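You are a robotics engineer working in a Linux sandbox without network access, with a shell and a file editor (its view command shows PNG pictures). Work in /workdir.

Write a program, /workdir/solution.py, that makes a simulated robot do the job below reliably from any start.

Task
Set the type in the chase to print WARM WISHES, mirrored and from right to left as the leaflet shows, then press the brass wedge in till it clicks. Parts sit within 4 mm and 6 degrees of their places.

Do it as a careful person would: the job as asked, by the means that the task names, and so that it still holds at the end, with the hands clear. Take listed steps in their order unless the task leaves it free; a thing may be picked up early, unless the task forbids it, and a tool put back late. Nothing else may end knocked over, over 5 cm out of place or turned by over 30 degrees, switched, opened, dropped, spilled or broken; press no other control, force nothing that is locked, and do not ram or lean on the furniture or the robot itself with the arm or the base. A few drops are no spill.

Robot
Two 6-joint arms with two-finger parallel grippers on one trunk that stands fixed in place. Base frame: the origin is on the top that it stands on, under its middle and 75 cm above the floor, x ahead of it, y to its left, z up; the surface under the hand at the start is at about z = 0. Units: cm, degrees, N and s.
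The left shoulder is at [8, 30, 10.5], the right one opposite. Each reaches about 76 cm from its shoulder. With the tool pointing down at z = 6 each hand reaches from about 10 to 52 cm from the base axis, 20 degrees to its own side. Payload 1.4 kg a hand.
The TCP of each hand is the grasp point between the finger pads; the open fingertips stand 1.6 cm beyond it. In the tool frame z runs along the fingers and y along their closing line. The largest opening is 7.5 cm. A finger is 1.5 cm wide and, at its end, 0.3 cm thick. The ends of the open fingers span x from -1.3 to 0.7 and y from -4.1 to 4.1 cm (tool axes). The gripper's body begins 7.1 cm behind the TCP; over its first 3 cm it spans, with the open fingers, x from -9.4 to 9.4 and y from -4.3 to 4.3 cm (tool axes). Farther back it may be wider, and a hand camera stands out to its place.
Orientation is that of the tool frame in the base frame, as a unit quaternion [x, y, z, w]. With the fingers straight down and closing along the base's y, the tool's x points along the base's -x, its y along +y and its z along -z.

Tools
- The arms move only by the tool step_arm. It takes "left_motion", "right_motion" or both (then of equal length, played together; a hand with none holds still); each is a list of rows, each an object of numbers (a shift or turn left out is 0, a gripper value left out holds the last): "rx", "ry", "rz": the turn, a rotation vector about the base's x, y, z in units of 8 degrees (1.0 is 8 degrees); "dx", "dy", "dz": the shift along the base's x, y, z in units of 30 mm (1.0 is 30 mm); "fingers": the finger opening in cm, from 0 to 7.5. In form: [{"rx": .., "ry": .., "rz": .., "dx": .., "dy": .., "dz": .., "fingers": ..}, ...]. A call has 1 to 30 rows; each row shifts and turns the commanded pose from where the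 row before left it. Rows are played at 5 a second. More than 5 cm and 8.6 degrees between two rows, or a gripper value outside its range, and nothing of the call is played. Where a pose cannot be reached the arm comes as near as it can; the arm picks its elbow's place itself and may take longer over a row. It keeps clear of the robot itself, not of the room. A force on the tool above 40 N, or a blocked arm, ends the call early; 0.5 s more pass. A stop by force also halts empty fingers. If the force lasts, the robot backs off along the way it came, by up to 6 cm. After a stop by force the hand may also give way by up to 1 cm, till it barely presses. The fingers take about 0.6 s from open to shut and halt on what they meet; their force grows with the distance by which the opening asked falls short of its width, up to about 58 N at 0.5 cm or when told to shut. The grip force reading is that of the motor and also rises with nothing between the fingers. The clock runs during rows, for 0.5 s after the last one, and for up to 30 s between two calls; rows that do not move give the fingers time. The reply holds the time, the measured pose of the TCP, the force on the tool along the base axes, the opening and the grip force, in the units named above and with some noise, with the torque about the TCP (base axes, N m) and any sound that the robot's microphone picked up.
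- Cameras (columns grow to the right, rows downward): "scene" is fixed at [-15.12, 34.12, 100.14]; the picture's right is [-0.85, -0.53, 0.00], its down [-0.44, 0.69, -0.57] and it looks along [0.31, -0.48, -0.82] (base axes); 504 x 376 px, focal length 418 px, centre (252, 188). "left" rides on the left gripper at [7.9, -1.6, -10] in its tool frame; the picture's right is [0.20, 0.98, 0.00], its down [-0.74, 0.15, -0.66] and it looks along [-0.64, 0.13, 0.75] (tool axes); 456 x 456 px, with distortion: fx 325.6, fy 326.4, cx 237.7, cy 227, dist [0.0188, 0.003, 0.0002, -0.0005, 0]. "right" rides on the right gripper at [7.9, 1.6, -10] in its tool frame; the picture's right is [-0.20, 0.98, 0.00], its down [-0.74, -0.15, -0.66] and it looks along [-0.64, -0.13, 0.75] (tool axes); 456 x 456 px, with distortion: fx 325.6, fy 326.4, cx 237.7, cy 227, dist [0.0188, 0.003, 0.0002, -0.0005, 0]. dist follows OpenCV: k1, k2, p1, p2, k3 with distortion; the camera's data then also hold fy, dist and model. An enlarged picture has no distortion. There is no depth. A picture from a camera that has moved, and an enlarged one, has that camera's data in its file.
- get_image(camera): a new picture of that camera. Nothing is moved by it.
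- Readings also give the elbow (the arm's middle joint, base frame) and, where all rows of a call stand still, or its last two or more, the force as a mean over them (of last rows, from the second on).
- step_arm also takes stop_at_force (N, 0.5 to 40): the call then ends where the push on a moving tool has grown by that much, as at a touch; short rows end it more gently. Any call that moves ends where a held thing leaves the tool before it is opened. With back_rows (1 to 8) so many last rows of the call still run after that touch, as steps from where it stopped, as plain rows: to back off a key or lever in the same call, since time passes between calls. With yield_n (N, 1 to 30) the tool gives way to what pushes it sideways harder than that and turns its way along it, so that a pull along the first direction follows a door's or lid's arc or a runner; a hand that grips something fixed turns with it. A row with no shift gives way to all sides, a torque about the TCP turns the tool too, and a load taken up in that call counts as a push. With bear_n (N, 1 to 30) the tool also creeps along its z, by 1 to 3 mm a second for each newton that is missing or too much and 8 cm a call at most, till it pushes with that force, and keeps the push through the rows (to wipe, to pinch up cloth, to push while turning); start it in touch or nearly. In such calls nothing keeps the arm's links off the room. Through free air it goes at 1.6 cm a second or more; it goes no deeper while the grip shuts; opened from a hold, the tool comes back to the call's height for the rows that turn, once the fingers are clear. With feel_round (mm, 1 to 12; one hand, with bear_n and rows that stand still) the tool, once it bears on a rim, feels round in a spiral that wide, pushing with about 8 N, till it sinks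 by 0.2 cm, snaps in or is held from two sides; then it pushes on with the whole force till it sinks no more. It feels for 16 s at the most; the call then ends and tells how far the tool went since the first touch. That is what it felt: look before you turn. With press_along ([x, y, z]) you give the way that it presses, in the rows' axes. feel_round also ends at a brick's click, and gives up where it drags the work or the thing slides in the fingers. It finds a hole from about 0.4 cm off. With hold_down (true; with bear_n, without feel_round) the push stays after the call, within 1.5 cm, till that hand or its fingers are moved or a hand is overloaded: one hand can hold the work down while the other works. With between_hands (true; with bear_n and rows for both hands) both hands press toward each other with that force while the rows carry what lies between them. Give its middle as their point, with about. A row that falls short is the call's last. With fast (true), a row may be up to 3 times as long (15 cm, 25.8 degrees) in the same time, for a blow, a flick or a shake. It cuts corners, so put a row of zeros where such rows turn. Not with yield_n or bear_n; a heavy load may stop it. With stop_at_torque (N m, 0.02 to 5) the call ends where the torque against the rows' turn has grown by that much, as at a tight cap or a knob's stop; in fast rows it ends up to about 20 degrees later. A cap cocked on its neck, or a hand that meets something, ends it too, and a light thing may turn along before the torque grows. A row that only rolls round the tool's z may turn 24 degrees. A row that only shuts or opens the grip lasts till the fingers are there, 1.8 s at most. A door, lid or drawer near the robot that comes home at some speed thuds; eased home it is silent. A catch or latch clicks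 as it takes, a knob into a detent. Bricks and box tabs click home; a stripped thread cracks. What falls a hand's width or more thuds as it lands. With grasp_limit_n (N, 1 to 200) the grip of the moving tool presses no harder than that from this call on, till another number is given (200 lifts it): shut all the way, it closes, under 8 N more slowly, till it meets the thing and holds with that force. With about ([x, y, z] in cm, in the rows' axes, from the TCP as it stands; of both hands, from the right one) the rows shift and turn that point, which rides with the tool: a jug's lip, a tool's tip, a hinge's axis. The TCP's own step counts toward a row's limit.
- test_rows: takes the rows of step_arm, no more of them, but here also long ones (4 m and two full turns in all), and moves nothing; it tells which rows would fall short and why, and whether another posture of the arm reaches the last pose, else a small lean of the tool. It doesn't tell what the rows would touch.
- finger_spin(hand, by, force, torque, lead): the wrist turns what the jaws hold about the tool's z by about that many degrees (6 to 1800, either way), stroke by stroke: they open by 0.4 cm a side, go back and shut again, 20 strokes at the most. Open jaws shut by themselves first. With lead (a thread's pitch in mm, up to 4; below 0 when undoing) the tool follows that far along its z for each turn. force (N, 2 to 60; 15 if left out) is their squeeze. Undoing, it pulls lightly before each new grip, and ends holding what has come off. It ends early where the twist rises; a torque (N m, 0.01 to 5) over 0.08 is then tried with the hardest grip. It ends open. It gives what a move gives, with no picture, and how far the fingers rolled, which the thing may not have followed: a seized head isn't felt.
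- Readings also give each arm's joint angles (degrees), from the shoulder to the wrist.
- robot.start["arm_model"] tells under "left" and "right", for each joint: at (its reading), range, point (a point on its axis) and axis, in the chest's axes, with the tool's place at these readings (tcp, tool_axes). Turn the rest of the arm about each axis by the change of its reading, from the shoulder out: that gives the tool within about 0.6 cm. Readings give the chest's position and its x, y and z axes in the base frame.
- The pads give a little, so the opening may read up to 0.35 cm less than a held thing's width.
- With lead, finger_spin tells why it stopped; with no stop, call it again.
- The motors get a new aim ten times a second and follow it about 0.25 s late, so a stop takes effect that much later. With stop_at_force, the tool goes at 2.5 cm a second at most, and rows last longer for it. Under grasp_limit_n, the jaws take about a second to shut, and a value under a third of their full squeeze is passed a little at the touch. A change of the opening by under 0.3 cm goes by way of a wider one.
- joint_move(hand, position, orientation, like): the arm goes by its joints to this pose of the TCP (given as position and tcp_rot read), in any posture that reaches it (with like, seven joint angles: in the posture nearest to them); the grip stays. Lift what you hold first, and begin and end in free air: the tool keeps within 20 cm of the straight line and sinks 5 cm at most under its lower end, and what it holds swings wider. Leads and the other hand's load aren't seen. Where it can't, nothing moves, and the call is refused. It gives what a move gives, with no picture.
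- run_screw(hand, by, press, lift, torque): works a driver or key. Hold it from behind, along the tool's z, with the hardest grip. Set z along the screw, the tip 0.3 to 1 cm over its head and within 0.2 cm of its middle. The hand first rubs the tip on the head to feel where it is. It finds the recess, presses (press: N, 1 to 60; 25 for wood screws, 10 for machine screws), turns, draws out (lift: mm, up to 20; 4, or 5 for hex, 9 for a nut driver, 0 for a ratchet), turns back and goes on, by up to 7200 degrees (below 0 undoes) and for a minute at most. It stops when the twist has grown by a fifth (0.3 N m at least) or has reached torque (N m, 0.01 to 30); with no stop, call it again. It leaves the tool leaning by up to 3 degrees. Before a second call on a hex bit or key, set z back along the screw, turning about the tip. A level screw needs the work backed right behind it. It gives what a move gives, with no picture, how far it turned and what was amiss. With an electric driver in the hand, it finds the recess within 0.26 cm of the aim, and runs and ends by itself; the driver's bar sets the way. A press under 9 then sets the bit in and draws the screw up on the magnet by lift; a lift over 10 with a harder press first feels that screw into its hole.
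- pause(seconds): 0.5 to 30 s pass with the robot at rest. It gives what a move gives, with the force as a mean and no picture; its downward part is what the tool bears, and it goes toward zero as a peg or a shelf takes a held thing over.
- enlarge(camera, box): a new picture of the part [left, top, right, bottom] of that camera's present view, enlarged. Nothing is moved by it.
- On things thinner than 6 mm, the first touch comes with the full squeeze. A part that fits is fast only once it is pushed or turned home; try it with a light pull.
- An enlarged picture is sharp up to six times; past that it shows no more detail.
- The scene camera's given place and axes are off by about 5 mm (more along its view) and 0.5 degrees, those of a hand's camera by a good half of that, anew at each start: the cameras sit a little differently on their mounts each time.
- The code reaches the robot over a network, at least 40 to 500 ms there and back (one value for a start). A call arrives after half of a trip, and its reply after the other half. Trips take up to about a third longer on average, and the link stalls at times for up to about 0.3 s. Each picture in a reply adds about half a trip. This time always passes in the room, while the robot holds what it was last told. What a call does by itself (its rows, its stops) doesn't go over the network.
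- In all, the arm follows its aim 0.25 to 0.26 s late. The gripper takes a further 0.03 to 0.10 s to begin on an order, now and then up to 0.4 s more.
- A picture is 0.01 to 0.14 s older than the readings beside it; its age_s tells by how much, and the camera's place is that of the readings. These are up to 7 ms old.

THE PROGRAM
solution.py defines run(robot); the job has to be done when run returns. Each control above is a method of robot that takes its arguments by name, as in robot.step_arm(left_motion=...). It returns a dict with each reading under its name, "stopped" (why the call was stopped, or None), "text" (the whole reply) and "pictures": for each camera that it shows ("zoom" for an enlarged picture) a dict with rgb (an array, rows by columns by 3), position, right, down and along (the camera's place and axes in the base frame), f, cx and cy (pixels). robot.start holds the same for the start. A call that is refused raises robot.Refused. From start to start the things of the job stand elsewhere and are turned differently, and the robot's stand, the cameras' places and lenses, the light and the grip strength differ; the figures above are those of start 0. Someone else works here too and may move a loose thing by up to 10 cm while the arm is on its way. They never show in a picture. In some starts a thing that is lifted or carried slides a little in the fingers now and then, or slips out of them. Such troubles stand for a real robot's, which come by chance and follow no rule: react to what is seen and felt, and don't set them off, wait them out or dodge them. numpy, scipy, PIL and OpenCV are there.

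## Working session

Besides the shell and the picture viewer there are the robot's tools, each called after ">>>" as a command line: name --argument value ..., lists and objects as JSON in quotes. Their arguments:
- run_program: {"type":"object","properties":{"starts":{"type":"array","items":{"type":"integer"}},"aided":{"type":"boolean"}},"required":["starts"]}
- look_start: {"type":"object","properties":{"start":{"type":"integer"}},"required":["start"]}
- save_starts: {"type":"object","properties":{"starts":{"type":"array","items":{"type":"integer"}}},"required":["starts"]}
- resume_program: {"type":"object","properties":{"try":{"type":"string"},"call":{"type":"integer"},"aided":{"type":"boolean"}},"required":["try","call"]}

Start 0 reads:
clock: 0.0
left_position: [39.68, 29.66, 10.98]
left_tcp_rot: [0.001, 1.0, -0.003, -0.013]
left_ft_force: [-0.2, -0.2, 0.5]
left_torque: [-0.03, -0.03, 0.01]
left_gripper_width: 7.5
left_grasp_force: 0.1
left_joint angles: [0.4, 25.8, 0.0, 76.6, 79.1, 89.7, 0.3]
left_elbow: [19.29, 29.94, 34.28]
right_position: [39.71, -29.67, 11.77]
right_tcp_rot: [0.0, 1.0, 0.002, -0.019]
right_ft_force: [0.7, 1.5, 0.0]
right_torque: [0.01, -0.01, -0.02]
right_gripper_width: 7.52
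right_grasp_force: 0.0
right_joint angles: [0.4, 26.6, 0.0, 73.7, 81.9, 89.8, 0.4]
right_elbow: [19.91, -29.97, 34.11]
chest position: [-0.01, -0.01, 10.51]
chest axes: [[1.0, 0.0, 0.0], [0.0, 1.0, 0.0], [0.0, 0.0, 1.0]]
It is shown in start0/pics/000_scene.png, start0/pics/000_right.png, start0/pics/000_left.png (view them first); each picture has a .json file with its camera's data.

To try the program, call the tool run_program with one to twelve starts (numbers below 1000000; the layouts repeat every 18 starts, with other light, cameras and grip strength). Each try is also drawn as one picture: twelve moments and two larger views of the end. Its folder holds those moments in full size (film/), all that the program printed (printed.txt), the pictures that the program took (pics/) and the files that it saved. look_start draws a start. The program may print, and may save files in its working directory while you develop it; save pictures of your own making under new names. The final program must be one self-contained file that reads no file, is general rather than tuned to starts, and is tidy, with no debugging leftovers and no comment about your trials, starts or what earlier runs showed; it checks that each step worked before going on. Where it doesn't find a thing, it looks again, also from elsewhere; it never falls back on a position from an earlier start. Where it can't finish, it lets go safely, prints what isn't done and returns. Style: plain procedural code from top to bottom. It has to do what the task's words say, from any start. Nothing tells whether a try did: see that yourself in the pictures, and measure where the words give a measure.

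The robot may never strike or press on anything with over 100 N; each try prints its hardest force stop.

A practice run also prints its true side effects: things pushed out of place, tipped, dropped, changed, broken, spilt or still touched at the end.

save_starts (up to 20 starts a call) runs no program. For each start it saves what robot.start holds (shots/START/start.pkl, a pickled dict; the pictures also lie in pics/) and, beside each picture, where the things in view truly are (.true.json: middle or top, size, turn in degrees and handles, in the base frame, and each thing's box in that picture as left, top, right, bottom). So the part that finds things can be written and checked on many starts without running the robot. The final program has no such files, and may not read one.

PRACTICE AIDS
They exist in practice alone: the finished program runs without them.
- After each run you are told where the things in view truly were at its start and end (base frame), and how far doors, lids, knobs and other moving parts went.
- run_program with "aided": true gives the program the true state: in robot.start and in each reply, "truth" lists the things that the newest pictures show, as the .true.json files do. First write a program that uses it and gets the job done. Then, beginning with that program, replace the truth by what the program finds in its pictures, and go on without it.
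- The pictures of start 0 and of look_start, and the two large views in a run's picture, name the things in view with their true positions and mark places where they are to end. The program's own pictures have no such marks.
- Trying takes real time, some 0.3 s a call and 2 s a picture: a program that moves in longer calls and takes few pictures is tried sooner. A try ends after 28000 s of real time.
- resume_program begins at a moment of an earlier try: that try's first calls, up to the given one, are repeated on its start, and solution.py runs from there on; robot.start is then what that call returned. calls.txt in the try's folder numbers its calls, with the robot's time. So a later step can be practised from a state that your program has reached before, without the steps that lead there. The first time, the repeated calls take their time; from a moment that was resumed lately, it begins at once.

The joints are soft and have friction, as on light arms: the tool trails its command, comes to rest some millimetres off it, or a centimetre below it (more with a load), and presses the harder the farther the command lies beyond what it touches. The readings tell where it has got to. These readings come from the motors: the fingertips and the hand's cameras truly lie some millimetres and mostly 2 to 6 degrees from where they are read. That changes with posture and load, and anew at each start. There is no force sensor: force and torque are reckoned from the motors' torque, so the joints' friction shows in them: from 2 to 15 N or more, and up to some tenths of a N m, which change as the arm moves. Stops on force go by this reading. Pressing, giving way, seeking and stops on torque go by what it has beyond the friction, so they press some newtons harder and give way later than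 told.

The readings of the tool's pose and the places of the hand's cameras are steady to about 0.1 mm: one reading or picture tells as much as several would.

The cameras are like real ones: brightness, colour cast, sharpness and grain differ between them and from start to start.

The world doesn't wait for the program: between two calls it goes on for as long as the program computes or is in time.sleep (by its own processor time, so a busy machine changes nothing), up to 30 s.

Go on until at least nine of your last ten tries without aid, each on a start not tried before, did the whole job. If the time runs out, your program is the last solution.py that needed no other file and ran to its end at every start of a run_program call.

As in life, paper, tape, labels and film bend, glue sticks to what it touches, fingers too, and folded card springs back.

```bash
cd /workdir; ls -laR . | head -50; cat start0/pics/*.json; nproc; free -g; python3 -V; pip list 2>/dev/null
```

```text
.:
total 16
drwxr-xr-x  4 agent agent 4096 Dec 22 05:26 .
drwxr-xr-x 22 root  root  4096 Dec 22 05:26 ..
drwxr-xr-x  2 agent agent 4096 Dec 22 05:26 pics
drwxr-xr-x  3 agent agent 4096 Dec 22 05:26 start0

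./pics:
total 8
drwxr-xr-x 2 agent agent 4096 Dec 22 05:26 .
drwxr-xr-x 4 agent agent 4096 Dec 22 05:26 ..

./start0:
total 12
drwxr-xr-x 3 agent agent 4096 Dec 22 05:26 .
drwxr-xr-x 4 agent agent 4096 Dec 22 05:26 ..
drwxr-xr-x 2 agent agent 4096 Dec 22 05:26 pics

./start0/pics:
total 768
drwxr-xr-x 2 agent agent   4096 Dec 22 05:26 .
drwxr-xr-x 3 agent agent   4096 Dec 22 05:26 ..
-rw-r--r-- 1 agent agent    272 Jan  1  1970 000_left.json
-rw-r--r-- 1 agent agent 243882 Jan  1  1970 000_left.png
-rw-r--r-- 1 agent agent    271 Jan  1  1970 000_right.json
-rw-r--r-- 1 agent agent 235384 Jan  1  1970 000_right.png
-rw-r--r-- 1 agent agent    198 Jan  1  1970 000_scene.json
-rw-r--r-- 1 agent agent 281718 Jan  1  1970 000_scene.png
{"position": [32.08, 28.07, 21.23], "right": [-0.201, 0.9796, -0.0009], "down": [0.7549, 0.1555, 0.6371], "along": [0.6242, 0.1274, -0.7709], "f": 325.6, "cx": 237.7, "cy": 227.0, "fy": 326.4, "dist": [0.0188, 0.003, 0.0002, -0.0005, 0], "model": "radial", "age_s": 0.031}{"position": [32.25, -28.11, 22.12], "right": [0.203, 0.9792, -0.0044], "down": [0.762, -0.1551, 0.6287], "along": [0.615, -0.131, -0.7776], "f": 325.6, "cx": 237.7, "cy": 227.0, "fy": 326.4, "dist": [0.0188, 0.003, 0.0002, -0.0005, 0], "model": "radial", "age_s": 0.051}{"position": [-15.12, 34.12, 100.14], "right": [-0.8454, -0.5341, 0.0], "down": [-0.4379, 0.6931, -0.5726], "along": [0.3058, -0.4841, -0.8198], "f": 418.3, "cx": 252.0, "cy": 188.0, "age_s": 0.023}2
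               total        used        free      shared  buff/cache   available
Mem:               3           0           3           0           0           3
Swap:              0           0           0
Python 3.13.15
```

View /workdir/start0/pics/000_scene.png

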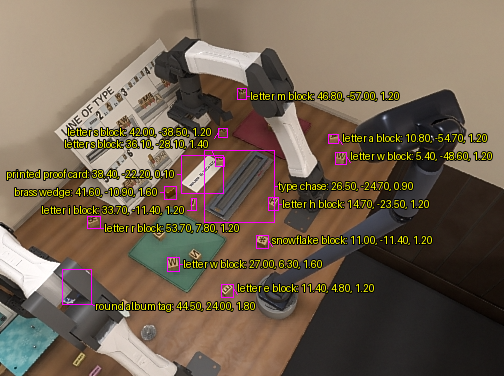

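View /workdir/start0/pics/000_right.png

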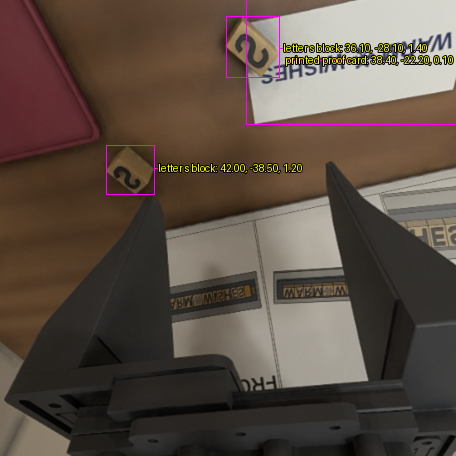

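View /workdir/start0/pics/000_left.png

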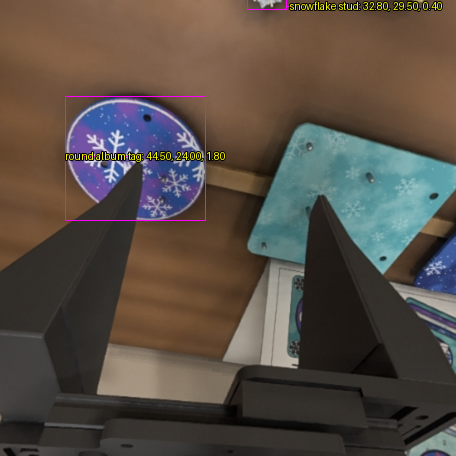

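>>> save_starts --starts '[0,1,2,3,4,5,6,7,8,9,10,11,12,13,14,15,16,17]'

```text
shots/0: start.pkl, pics/000_scene.true.json, pics/000_right.true.json, pics/000_left.true.json
shots/1: start.pkl, pics/000_scene.true.json, pics/000_right.true.json, pics/000_left.true.json
shots/2: start.pkl, pics/000_scene.true.json, pics/000_right.true.json, pics/000_left.true.json
shots/3: start.pkl, pics/000_scene.true.json, pics/000_right.true.json, pics/000_left.true.json
shots/4: start.pkl, pics/000_scene.true.json, pics/000_right.true.json, pics/000_left.true.json
shots/5: start.pkl, pics/000_scene.true.json, pics/000_right.true.json, pics/000_left.true.json
shots/6: start.pkl, pics/000_scene.true.json, pics/000_right.true.json, pics/000_left.true.json
shots/7: start.pkl, pics/000_scene.true.json, pics/000_right.true.json, pics/000_left.true.json
shots/8: start.pkl, pics/000_scene.true.json, pics/000_right.true.json, pics/000_left.true.json
shots/9: start.pkl, pics/000_scene.true.json, pics/000_right.true.json, pics/000_left.true.json
shots/10: start.pkl, pics/000_scene.true.json, pics/000_right.true.json, pics/000_left.true.json
shots/11: start.pkl, pics/000_scene.true.json, pics/000_right.true.json, pics/000_left.true.json
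shots/12: start.pkl, pics/000_scene.true.json, pics/000_right.true.json, pics/000_left.true.json
shots/13: start.pkl, pics/000_scene.true.json, pics/000_right.true.json, pics/000_left.true.json
shots/14: start.pkl, pics/000_scene.true.json, pics/000_right.true.json, pics/000_left.true.json
shots/15: start.pkl, pics/000_scene.true.json, pics/000_right.true.json, pics/000_left.true.json
shots/16: start.pkl, pics/000_scene.true.json, pics/000_right.true.json, pics/000_left.true.json
shots/17: start.pkl, pics/000_scene.true.json, pics/000_right.true.json, pics/000_left.true.json
```

>>> look_start --start 1

```text
clock: 0.0
left_position: [39.83, 29.64, 10.83]
left_tcp_rot: [0.0, 1.0, -0.003, -0.01]
left_ft_force: [-1.0, 0.7, -0.3]
left_torque: [-0.03, 0.01, -0.01]
left_gripper_width: 7.51
left_grasp_force: 0.1
left_joint angles: [0.4, 25.8, 0.0, 76.8, 78.6, 89.7, 0.4]
left_elbow: [19.65, 30.12, 34.1]
right_position: [39.69, -29.73, 11.87]
right_tcp_rot: [0.001, 1.0, 0.002, -0.018]
right_ft_force: [0.6, 0.1, -0.1]
right_torque: [-0.04, -0.03, 0.0]
right_gripper_width: 7.49
right_grasp_force: 0.1
right_joint angles: [0.3, 26.5, 0.0, 73.6, 82.0, 89.8, 0.4]
right_elbow: [19.92, -29.91, 34.0]
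chest position: [-0.0, -0.0, 10.49]
chest axes: [[1.0, 0.0, 0.0], [0.0, 1.0, 0.0], [0.0, 0.0, 1.0]]
pictures: runs/002_start1/pics/000_scene.png, runs/002_start1/pics/000_right.png, runs/002_start1/pics/000_left.png
```

View /workdir/runs/002_start1/pics/000_scene.png

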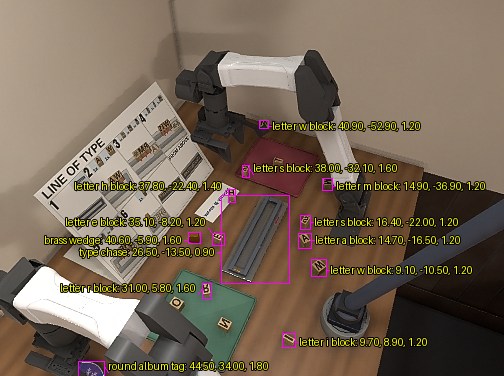

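```bash
cd /workdir; cat > lst.py <<'E'
import json,pickle,numpy as np,cv2
ims=[]
for s in range(18):
    t=json.load(open(f'shots/{s}/pics/000_scene.true.json'))['things']
    d=pickle.load(open(f'shots/{s}/start.pkl','rb'))
    p=d['pictures']['scene']
    print('---',s,p['position'],p['along'],p['f'],p['rgb'].shape, d['pictures']['right']['f'], d['pictures']['right']['rgb'].shape)
    print('; '.join(f"{x['name'].replace('letter ','').replace(' block','')} {x['centre']} {x['yaw']:.0f}{'' if 'box' in x else ' NOBOX'}{' T%d'%x['tilt'] if x['tilt'] else ''}" for x in t))
    print(t[0]['size'])
    ims.append(p['rgb'])
for k in range(3):
    a=ims[6*k:6*k+6]
    m=np.vstack([np.hstack(a[:3]),np.hstack(a[3:])])
    cv2.imwrite(f'pics/m{k}.png',m[:,:,::-1])
E
python3 lst.py
```

```text
--- 0 [-15.12  34.12 100.14] [ 0.3058 -0.4841 -0.8198] 418.3 (376, 504, 3) 325.6 (456, 456, 3)
type chase [26.5, -24.7, 0.9] -90; w [27.0, 6.3, 1.6] -135; a [10.8, -54.7, 1.2] 125; r [53.7, 7.8, 1.2] -31; m [46.8, -57.0, 1.2] -127; snowflake [11.0, -11.4, 1.2] -83; w [5.4, -48.6, 1.2] -167; i [33.7, -11.4, 1.2] -154; s [36.1, -28.1, 1.4] 129; h [14.7, -23.5, 1.2] -175; e [11.4, 4.8, 1.2] 168; s [42.0, -38.5, 1.2] -62; brass wedge [41.6, -10.9, 1.6] -18; round album tag [44.5, 24.0, 1.8] -86; snowflake stud [32.8, 29.5, 0.4] -90 NOBOX; printed proof card [38.4, -22.2, 0.1] -93
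[25.7, 8.0, 1.8]
--- 1 [ 4.08 42.49 90.25] [ 0.2526 -0.5868 -0.7694] 419.4 (376, 504, 3) 325.6 (456, 456, 3)
type chase [26.5, -13.5, 0.9] -90; w [9.1, -10.5, 1.2] 61; a [14.7, -16.5, 1.2] -130; r [31.0, 5.8, 1.6] 34; m [14.9, -36.9, 1.2] 106; snowflake [44.6, 19.3, 1.2] 4 NOBOX; w [40.9, -52.9, 1.2] 31; i [9.7, 8.9, 1.2] -98; s [38.0, -32.1, 1.6] 5; h [37.8, -22.4, 1.4] -149; e [35.1, -8.2, 1.2] 84; s [16.4, -22.0, 1.2] -8; brass wedge [40.6, -5.9, 1.6] 109; round album tag [44.5, 34.0, 1.8] -86; paper leaf spray [31.0, 32.5, 1.1] -90 NOBOX; leaf rest [31.0, 32.5, 0.4] -90 NOBOX
[25.7, 8.0, 1.8]
--- 2 [-12.82 -40.88 136.76] [ 0.3     0.1366 -0.9441] 516.5 (376, 504, 3) 325.6 (456, 456, 3)
type chase [30.4, -25.9, 1.0] -2; w [51.6, 1.1, 1.2] 108; a [23.4, -44.5, 1.6] -35; r [34.0, 8.4, 1.2] -112; m [35.4, -53.0, 1.6] -81; snowflake [26.3, -10.0, 1.2] -46; w [27.4, -34.6, 1.2] -89; i [44.3, -16.9, 1.2] 12; s [32.5, -36.5, 1.2] 158; h [46.6, -52.3, 1.2] 52; e [24.5, 15.7, 0.7] 76 T90; s [10.8, -49.1, 1.2] 152; brass wedge [34.4, -15.1, 1.6] -136; round album tag [44.5, 24.0, 1.8] -86; printed proof card [40.7, -27.4, 0.1] -91; snowflake stud [32.8, 29.5, 0.4] -90
[25.7, 8.0, 1.8]
--- 3 [-27.61  34.6   80.7 ] [ 0.5514 -0.4217 -0.7198] 507.0 (376, 504, 3) 325.6 (456, 456, 3)
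type chase [28.9, -13.4, 0.9] -95; w [26.6, 7.5, 1.6] -96; a [39.5, -8.3, 1.2] -13; r [45.7, 19.5, 1.2] 89; m [16.6, -33.7, 1.2] -96; snowflake [44.6, -2.7, 1.2] -64; w [17.4, -4.5, 1.2] -123; i [9.0, 7.0, 1.2] 88; s [38.6, -36.7, 1.6] -102; h [37.9, -44.6, 1.6] 57; e [35.0, 6.3, 1.6] 30; brass wedge [40.0, -1.5, 1.6] -80; round album tag [44.5, 34.0, 1.8] -86; paper leaf spray [31.0, 32.5, 1.1] -90; leaf rest [31.0, 32.5, 0.4] -90; snowflake stud [32.8, 39.5, 0.4] -90
[25.7, 8.0, 1.8]
--- 4 [-16.11  63.17 116.38] [ 0.3452 -0.4982 -0.7953] 516.5 (376, 504, 3) 325.6 (456, 456, 3)
type chase [23.0, -3.0, 0.9] -85; w [43.5, -4.4, 1.4] 64; a [43.2, -32.9, 1.2] -175; r [47.2, 23.8, 1.2] 73; m [16.4, -36.4, 1.2] -144; snowflake [35.6, 36.9, 1.2] 167; w [35.5, -32.6, 1.6] -111; i [15.7, 15.6, 1.2] 66; s [35.8, -9.9, 1.2] 122; h [36.1, 2.2, 1.2] -92; e [44.0, 31.7, 1.2] 111; s [13.1, -29.5, 1.2] 16; o [35.5, 21.5, 1.6] -96 NOBOX; t [28.5, -28.2, 1.6] -95; red type tray [28.5, -28.2, 0.4] -97; green type tray [29.5, 21.5, 0.4] -90
[25.7, 8.0, 1.8]
--- 5 [-30.91  52.64 124.86] [ 0.2773 -0.5469 -0.7899] 516.5 (376, 504, 3) 325.6 (456, 456, 3)
type chase [17.5, -18.7, 0.9] 89; w [22.7, 20.3, 1.2] -65; a [39.0, -34.8, 1.2] 10; r [32.8, -1.8, 1.6] -53; m [29.1, -24.7, 1.2] -79; snowflake [31.7, -10.3, 1.2] -28; i [26.2, -18.0, 1.2] 49; s [30.7, -18.0, 1.2] 124; h [3.5, -48.2, 1.2] 67; e [10.7, -2.8, 1.2] -159; s [28.5, -30.1, 1.2] -155; brass wedge [25.4, -8.9, 1.6] -77; round album tag [39.5, 29.0, 1.8] -86; type leaflet [52.8, -23.7, 13.3] -88; printed proof card [35.5, -23.0, 0.1] -93; snowflake stud [27.8, 34.5, 0.4] -90
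[25.7, 8.0, 1.8]
--- 6 [-9.58 45.49 91.5 ] [ 0.3726 -0.4243 -0.8253] 516.5 (376, 504, 3) 325.6 (456, 456, 3)
type chase [26.5, -3.5, 0.9] -90; w [40.2, 35.2, 1.2] -167; a [14.2, -29.0, 1.2] 129; r [36.2, 1.0, 1.2] 0; m [30.5, -41.9, 1.2] 28; snowflake [30.7, 33.3, 1.2] 25; w [41.3, 3.7, 1.2] -123; s [11.2, -13.1, 1.2] 56; h [16.1, -4.0, 1.2] -41; e [36.5, -8.5, 1.3] 80 T6; s [16.1, -19.3, 1.2] -98; brass wedge [41.8, -3.4, 1.8] -21 T7; o [35.5, 21.5, 1.6] -96 NOBOX; t [29.5, -28.5, 1.6] -88; red type tray [29.5, -28.5, 0.4] -90; green type tray [29.5, 21.5, 0.4] -90
[25.7, 8.0, 1.8]
--- 7 [-29.14  42.68  70.04] [ 0.6015 -0.5228 -0.604 ] 480.8 (376, 504, 3) 325.6 (456, 456, 3)
type chase [26.0, -12.2, 0.9] -89; w [50.1, 11.2, 1.2] 7; a [5.2, -44.9, 1.2] 79; r [44.4, -2.1, 1.2] 8; w [33.9, -23.8, 1.2] -13; i [18.2, -1.3, 1.2] 21; s [16.7, -21.0, 1.2] 47; h [43.4, -38.0, 1.2] -91; e [9.8, -0.3, 1.2] 9; s [33.2, -16.3, 1.2] 135; brass wedge [33.5, -11.1, 1.6] -37; round album tag [44.5, 34.0, 1.8] -86; paper leaf spray [31.0, 32.5, 1.1] -90; leaf rest [31.0, 32.5, 0.4] -90; snowflake stud [32.8, 39.5, 0.4] -90; printed proof card [40.5, -18.0, 0.1] -93
[25.7, 8.0, 1.8]
--- 8 [-5.39 42.87 88.22] [ 0.2205 -0.5507 -0.805 ] 430.6 (376, 504, 3) 325.6 (456, 456, 3)
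type chase [22.9, -19.2, 0.9] -91; w [39.6, 7.9, 1.2] 1; a [37.8, -38.0, 1.2] 108; r [22.0, 1.4, 1.6] -23; m [1.2, -46.8, 1.2] -180; snowflake [17.0, 22.0, 1.2] 36; w [31.2, -29.1, 1.2] 79; i [9.0, 9.1, 1.2] -180; s [39.4, -17.5, 1.2] 6; h [23.6, -38.2, 1.6] 16; e [15.1, -23.6, 1.2] -57; s [36.0, -25.6, 1.4] 174; brass wedge [32.9, -11.0, 1.6] 152; round album tag [39.5, 29.0, 1.8] -86; type leaflet [53.2, -27.1, 13.3] -94; printed proof card [35.4, -22.2, 0.1] -68
[25.7, 8.0, 1.8]
--- 9 [-10.36  -2.71  62.01] [ 0.3851 -0.185  -0.9042] 201.1 (376, 504, 3) 325.6 (456, 456, 3)
type chase [30.5, -22.2, 0.9] -87; w [43.6, 4.3, 1.2] -120; a [18.9, -25.0, 1.2] 136; r [44.1, -17.9, 1.2] -115; m [44.5, -31.8, 1.3] 149 T5; snowflake [31.1, 4.0, 1.6] 151; w [14.8, -47.7, 1.2] -3; s [13.7, -27.6, 1.2] 83; h [14.2, -55.2, 1.2] 103; e [11.9, -7.6, 1.2] 3; s [40.4, -33.4, 1.4] 176; brass wedge [38.7, -13.1, 1.6] 118; printed proof card [40.5, -30.2, 0.1] -90; round album tag [44.5, 24.0, 1.8] -86; snowflake stud [32.8, 29.5, 0.4] -90; teal album cover [44.5, 39.5, 2.3] -91
[25.7, 8.0, 1.8]
--- 10 [-42.95  62.75 106.98] [ 0.5175 -0.4975 -0.6962] 516.5 (376, 504, 3) 325.6 (456, 456, 3)
type chase [26.5, -3.8, 0.9] -87; w [48.1, 30.1, 1.2] 146; a [37.7, -14.8, 1.3] 33 T6; r [14.2, 3.7, 1.2] 130; m [13.0, -2.3, 1.2] -121; snowflake [10.1, 12.8, 1.2] 45; w [31.4, -39.4, 1.2] -125; i [14.3, -17.7, 1.2] -33; s [45.2, -29.7, 1.2] -177; h [43.4, -23.7, 1.2] 115; e [34.4, 5.0, 1.2] 135; s [34.3, -1.8, 1.2] 178; brass wedge [41.0, 2.4, 1.6] 139; o [35.5, 21.5, 1.6] -96 NOBOX; t [29.5, -28.5, 1.6] -88; red type tray [29.5, -28.5, 0.4] -90
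[25.7, 8.0, 1.8]
--- 11 [-16.19 -27.85 139.18] [ 0.2741  0.065  -0.9595] 516.5 (376, 504, 3) 325.6 (456, 456, 3)
type chase [25.4, -23.4, 0.9] -90; w [46.1, -3.2, 1.2] 163; a [35.7, -13.1, 1.2] 41; r [30.2, 0.5, 1.6] 152; m [33.0, -21.9, 1.2] -132; w [43.4, -29.2, 1.3] 168 NOBOX T6; i [38.7, -26.0, 1.4] -46 NOBOX; s [43.5, -50.4, 1.2] 110; h [22.2, -52.9, 1.6] 61; e [40.2, 10.6, 1.2] -148; s [12.0, -44.6, 1.2] 147; brass wedge [42.2, -17.8, 1.6] 112; printed proof card [39.9, -29.2, 0.1] -91; round album tag [44.5, 24.0, 1.8] -86; snowflake stud [32.8, 29.5, 0.4] -90; teal album cover [44.5, 39.5, 2.3] -91
[25.7, 8.0, 1.8]
--- 12 [-19.86  69.36 115.31] [ 0.3436 -0.5245 -0.779 ] 516.5 (376, 504, 3) 325.6 (456, 456, 3)
type chase [29.6, -2.9, 0.9] -86; w [3.9, 8.7, 1.2] 117; a [11.9, -10.2, 1.2] -140; r [18.4, -3.7, 1.2] 98; m [40.9, -8.5, 1.4] 21; snowflake [20.3, 6.6, 1.2] 55; w [18.0, -9.4, 1.2] -76; i [43.5, 24.4, 1.2] 91; s [13.6, -16.2, 1.2] -4; h [13.8, 5.8, 1.2] -21; e [42.1, 35.0, 1.2] 33; s [43.7, -24.7, 1.2] -1; brass wedge [37.6, 3.2, 1.6] -91; o [35.5, 21.5, 1.6] -96; t [29.5, -28.5, 1.6] -88; red type tray [29.5, -28.5, 0.4] -90
[25.7, 8.0, 1.8]
--- 13 [-24.75 -74.1   93.98] [ 0.4724  0.4149 -0.7776] 485.9 (376, 504, 3) 325.6 (456, 456, 3)
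type chase [18.8, -47.8, 0.9] 173; w [15.1, -30.3, 1.2] -77; a [15.6, -57.8, 1.2] -86; r [13.1, -16.0, 1.2] -97; m [43.4, -61.0, 1.2] 129; snowflake [43.6, -37.5, 1.2] 116; w [37.6, -57.1, 1.2] -5; i [31.9, -6.5, 1.2] 92; s [31.0, -37.0, 1.2] 177; h [28.0, -56.6, 1.2] 45; e [38.0, -33.3, 1.2] -146; s [42.3, -68.8, 1.2] -8; brass wedge [42.7, -30.7, 1.6] -10; blue album page [44.5, 35.0, 2.0] -89; page rest [44.5, 35.0, 0.7] -90; teal album cover [44.5, 19.5, 2.3] -91
[25.7, 8.0, 1.8]
--- 14 [-22.52  37.57  90.62] [ 0.4547 -0.4176 -0.7866] 500.1 (376, 504, 3) 325.6 (456, 456, 3)
type chase [21.5, 2.3, 0.9] 168; w [19.3, 25.0, 1.2] -131; a [27.2, -43.7, 1.2] 129; r [39.8, 34.0, 1.2] 140; w [42.8, 4.0, 1.2] 79; i [14.3, 16.9, 1.2] -9; s [14.2, -19.6, 1.2] -18; h [11.2, -14.1, 1.2] 172; e [42.9, -4.2, 1.4] 58; s [44.8, -30.1, 1.2] -42; brass wedge [42.3, 8.9, 1.6] 82; o [37.2, 20.5, 1.6] -96; t [29.5, -28.5, 1.6] -88; red type tray [29.5, -28.5, 0.4] -90; green type tray [31.2, 20.5, 0.4] -90; round album tag [44.5, 44.0, 1.8] -86
[25.7, 8.0, 1.8]
--- 15 [-17.77  12.6  129.85] [ 0.3844 -0.1894 -0.9035] 516.5 (376, 504, 3) 325.6 (456, 456, 3)
type chase [27.9, -12.3, 0.9] -88; w [36.2, -5.4, 1.2] -27; a [18.2, -3.6, 1.2] -123; r [43.2, 13.1, 1.2] -31; m [40.3, -22.9, 1.4] 2; snowflake [31.5, 15.8, 1.6] -134; w [36.8, -35.7, 1.6] 155; i [38.2, 23.5, 1.2] 105; s [11.7, -41.3, 1.2] 103; h [39.2, -30.0, 1.6] 156; e [41.4, -5.8, 1.2] -34; s [18.2, -41.4, 1.2] -145; brass wedge [45.3, -9.1, 0.7] -130 T90; round album tag [44.5, 34.0, 1.8] -86; paper leaf spray [31.0, 32.5, 1.1] -90 NOBOX; leaf rest [31.0, 32.5, 0.4] -90 NOBOX
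[25.7, 8.0, 1.8]
--- 16 [-3.02 50.84 80.35] [ 0.2457 -0.6012 -0.7604] 487.3 (376, 504, 3) 325.6 (456, 456, 3)
type chase [27.7, -12.6, 0.9] -87; w [18.3, -7.0, 1.2] 142; a [36.8, -16.8, 1.4] 95; r [42.7, 11.6, 1.2] 27; snowflake [29.2, 25.2, 1.2] -61; w [23.9, -33.1, 1.6] -96; i [41.3, -5.1, 1.2] -43; s [25.7, -38.2, 1.6] 93; h [13.9, -19.8, 1.2] -171; e [11.5, 15.1, 1.2] -116; s [15.0, -36.8, 1.2] 174; brass wedge [36.0, -1.4, 1.6] 69; round album tag [44.5, 34.0, 1.8] -86; paper leaf spray [31.0, 32.5, 1.1] -90; leaf rest [31.0, 32.5, 0.4] -90; t [30.9, -37.4, 1.6] -93
[25.7, 8.0, 1.8]
--- 17 [  4.73 -10.24 102.57] [ 0.1988  0.0718 -0.9774] 454.1 (376, 504, 3) 325.6 (456, 456, 3)
type chase [20.5, -1.5, 0.9] -44; w [51.6, 26.8, 1.2] 138; a [26.3, -25.5, 1.6] 108; r [42.1, 7.1, 1.2] 17; m [13.4, -21.9, 1.2] -103; snowflake [47.0, 18.8, 1.2] -58; w [22.9, -18.1, 1.2] -103; i [24.7, 38.7, 1.2] 90; s [36.3, -34.8, 1.6] -94 NOBOX; h [41.1, -16.9, 1.3] 125 T5; e [42.4, 13.8, 1.2] 71; s [37.6, -12.2, 1.4] 102; brass wedge [36.5, 5.1, 1.6] 97; o [35.5, 21.5, 1.6] -96; t [30.8, -30.7, 1.6] -91; red type tray [30.8, -30.7, 0.4] -93
[25.7, 8.0, 1.8]
```

View /workdir/pics/m0.png

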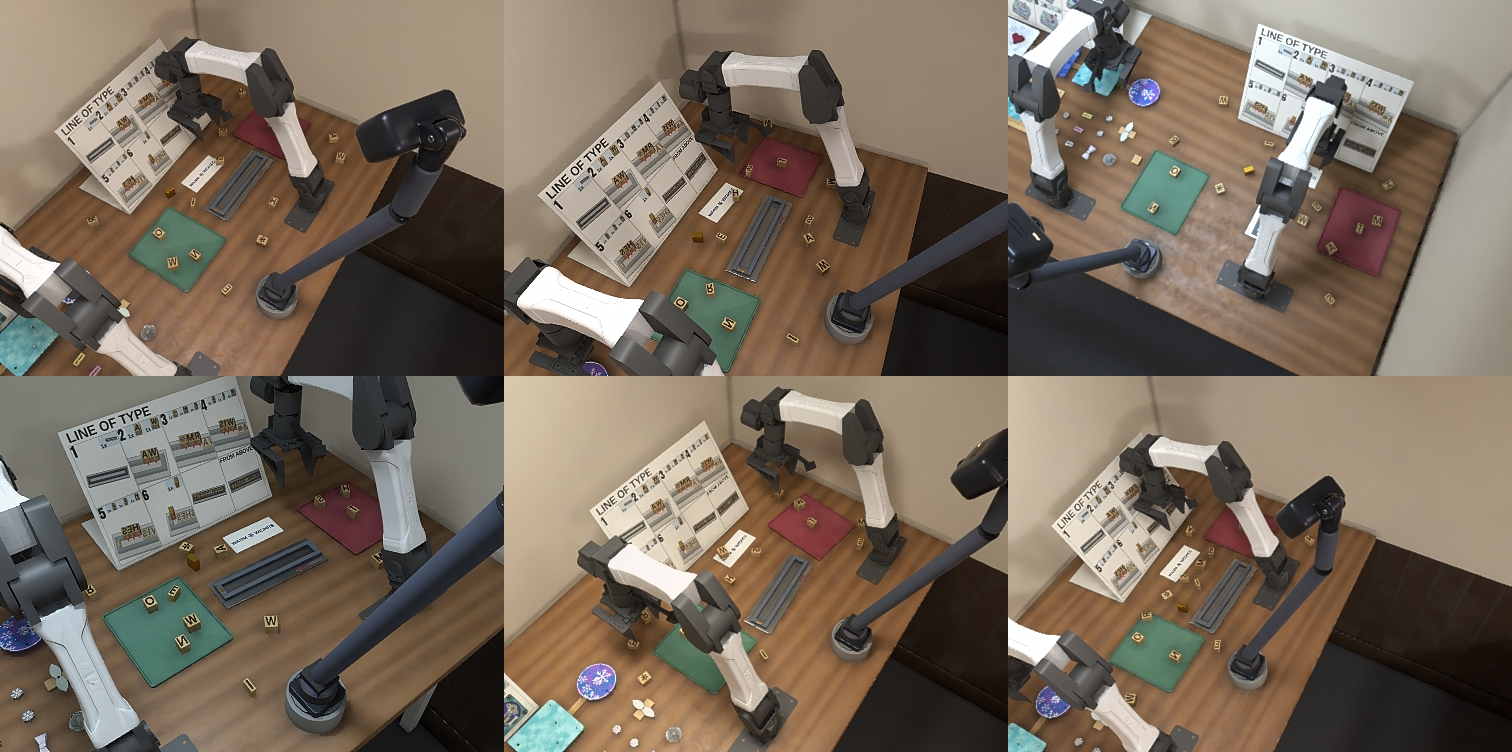

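View /workdir/pics/m1.png

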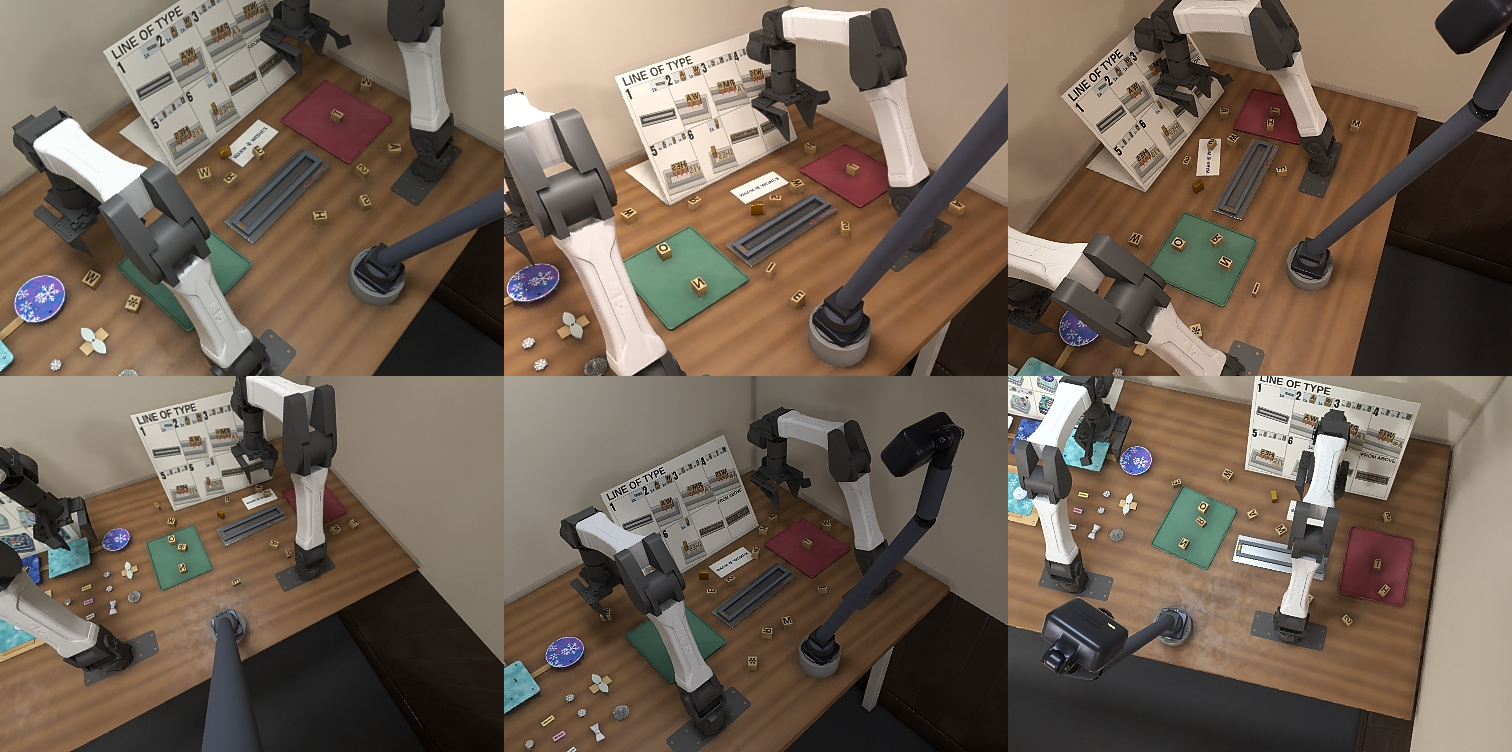

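View /workdir/pics/m2.png

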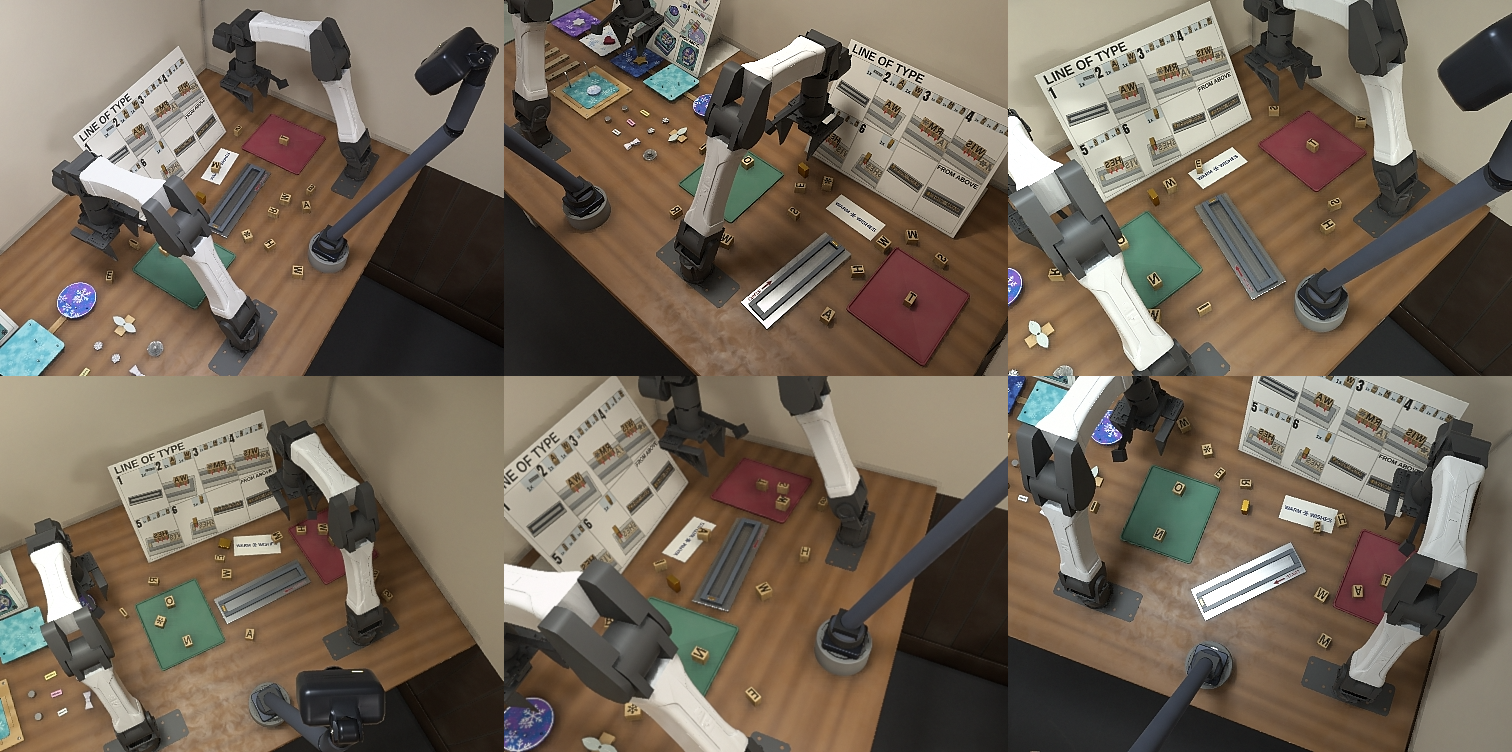

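```bash
cd /workdir; cat > solution.py <<'E'
import numpy as np, cv2, pickle
def run(robot):
    def z(name, cam, box):
        r=robot.enlarge(camera=cam, box=box)
        p=r['pictures']['zoom']
        print(name, {k:(v if k!='rgb' else v.shape) for k,v in p.items()}, r.get('clock'))
        print(r['text'])
        cv2.imwrite(name+'.png', p['rgb'][:,:,::-1])
    print([a for a in dir(robot) if not a.startswith('_')])
    r=robot.step_arm(right_motion=[{'dz':1,'dy':-1}]*6)
    print(r['text']); print(r.keys(), r['pictures'].keys())
    z('l1','scene',[40,40,170,137])
    z('l2','scene',[150,10,280,107])
    z('l3','scene',[70,110,200,207])
    z('l4','scene',[170,70,290,160])
    z('c1','scene',[200,150,340,250])
    z('c2','scene',[170,150,230,200])
    z('c3','scene',[200,190,260,240])
    z('c4','scene',[280,150,340,200])
    z('c5','scene',[220,160,240,180])
    z('c6','scene',[0,0,504,376])
    z('c7','scene',[0,0,100,376])
    z('c8','right',[0,0,456,456])
    z('c9','right',[100,100,200,200])
E
```

```text
(no output)
```

>>> run_program --starts '[3]' --aided true

```text
start 3: the program ran to its end; ended at 9 s after 14 calls; force stops 0; side effects: none; picture: runs/003_start3/film.png
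truly, at the start (base frame, cm): type chase middle [28.9, -13.4, 0.9], turned -95.0 degrees; letter w block middle [26.6, 7.5, 1.6], turned -96.0 degrees; letter a block middle [39.5, -8.3, 1.2], turned -13.0 degrees; letter r block middle [45.7, 19.5, 1.2], turned 89.0 degrees; letter m block middle [16.6, -33.7, 1.2], turned -96.0 degrees; snowflake block middle [44.6, -2.7, 1.2], turned -64.0 degrees; letter w block middle [17.4, -4.5, 1.2], turned -123.0 degrees; letter i block middle [9.0, 7.0, 1.2], turned 88.0 degrees; letter s block middle [38.6, -36.7, 1.6], turned -102.0 degrees; letter h block middle [37.9, -44.6, 1.6], turned 57.0 degrees; letter e block middle [35.0, 6.3, 1.6], turned 30.0 degrees; brass wedge middle [40.0, -1.5, 1.6], turned -80.0 degrees; round album tag middle [44.5, 34.0, 1.8], turned -86.0 degrees; paper leaf spray middle [31.0, 32.5, 1.1], turned -90.0 degrees; leaf rest middle [31.0, 32.5, 0.4], turned -90.0 degrees; snowflake stud middle [32.8, 39.5, 0.4], turned -90.0 degrees
truly, at the end (base frame, cm): type chase middle [28.9, -13.4, 0.9], turned -95.0 degrees; letter w block middle [26.6, 7.5, 1.6], turned -96.0 degrees; letter a block middle [39.5, -8.3, 1.2], turned -13.0 degrees; letter r block middle [45.7, 19.5, 1.2], turned 89.0 degrees; letter m block middle [16.6, -33.7, 1.2], turned -96.0 degrees; snowflake block middle [44.6, -2.7, 1.2], turned -64.0 degrees; letter w block middle [17.4, -4.5, 1.2], turned -123.0 degrees; letter i block middle [9.0, 7.0, 1.2], turned 88.0 degrees; letter s block middle [38.6, -36.7, 1.6], turned -102.0 degrees; letter h block middle [37.9, -44.6, 1.6], turned 57.0 degrees; letter e block middle [35.0, 6.3, 1.6], turned 30.0 degrees; brass wedge middle [40.0, -1.5, 1.6], turned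 -80.0 degrees; round album tag middle [44.5, 34.0, 1.8], turned -86.0 degrees; paper leaf spray middle [31.0, 32.5, 1.1], turned -90.0 degrees; leaf rest middle [31.0, 32.5, 0.4], turned -90.0 degrees; snowflake stud middle [32.8, 39.5, 0.4], turned -90.0 degrees

c2 {'position': array([-27.61,  34.6 ,  80.7 ]), 'right': array([-0.6075, -0.7943,  0.    ]), 'down': array([-0.5718,  0.4373, -0.6941]), 'along': array([ 0.5514, -0.4217, -0.7198]), 'f': 3812.5, 'cx': 643.0, 'cy': 285.8, 'age_s': 0.026, 'rgb': (376, 504, 3)} None
7.52 times; it has an f, cx and cy of its own
c3 {'position': array([-27.61,  34.6 ,  80.7 ]), 'right': array([-0.6075, -0.7943,  0.    ]), 'down': array([-0.5718,  0.4373, -0.6941]), 'along': array([ 0.5514, -0.4217, -0.7198]), 'f': 3812.5, 'cx': 417.4, 'cy': -15.0, 'age_s': 0.041, 'rgb': (376, 504, 3)} None
7.52 times; it has an f, cx and cy of its own
c4 {'position': array([-27.61,  34.6 ,  80.7 ]), 'right': array([-0.6075, -0.7943,  0.    ]), 'down': array([-0.5718,  0.4373, -0.6941]), 'along': array([ 0.5514, -0.4217, -0.7198]), 'f': 3812.5, 'cx': -184.2, 'cy': 285.8, 'age_s': 0.046, 'rgb': (376, 504, 3)} None
7.52 times; it has an f, cx and cy of its own
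c5 {'position': array([-27.61,  34.6 ,  80.7 ]), 'right': array([-0.6075, -0.7943,  0.    ]), 'down': array([-0.5718,  0.4373, -0.6941]), 'along': array([ 0.5514, -0.4217, -0.7198]), 'f': 8111.7, 'cx': 604.0, 'cy': 476.0, 'age_s': 0.028, 'rgb': (376, 504, 3)} None
16.00 times; it has an f, cx and cy of its own
c6 {'position': array([-27.61,  34.6 ,  80.7 ]), 'right': array([-0.6075, -0.7943,  0.    ]), 'down': array([-0.5718,  0.4373, -0.6941]), 'along': array([ 0.5514, -0.4217, -0.7198]), 'f': 507.0, 'cx': 252.0, 'cy': 188.0, 'age_s': 0.043, 'rgb': (376, 504, 3)} None
1.00 times; it has an f, cx and cy of its own
c7 {'position': array([-27.61,  34.6 ,  80.7 ]), 'right': array([-0.6075, -0.7943,  0.    ]), 'down': array([-0.5718,  0.4373, -0.6941]), 'along': array([ 0.5514, -0.4217, -0.7198]), 'f': 507.0, 'cx': 252.0, 'cy': 188.0, 'age_s': 0.025, 'rgb': (376, 504, 3)} None
1.00 times; it has an f, cx and cy of its own
c8 {'position': array([ 32.07, -30.71,  24.64]), 'right': array([1.960e-01, 9.806e-01, 7.000e-04]), 'down': array([ 0.7591, -0.1522,  0.633 ]), 'along': array([ 0.6208, -0.1235, -0.7741]), 'f': 328.8, 'cx': 237.2, 'cy': 227.0, 'age_s': 0.037, 'rgb': (456, 456, 3)} None
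1.01 times; it has an f, cx and cy of its own
c9 {'position': array([ 32.07, -30.71,  24.64]), 'right': array([1.960e-01, 9.806e-01, 7.000e-04]), 'down': array([ 0.7591, -0.1522,  0.633 ]), 'along': array([ 0.6208, -0.1235, -0.7741]), 'f': 1490.8, 'cx': 627.8, 'cy': 578.7, 'age_s': 0.043, 'rgb': (456, 456, 3)} None
4.58 times; it has an f, cx and cy of its own
```

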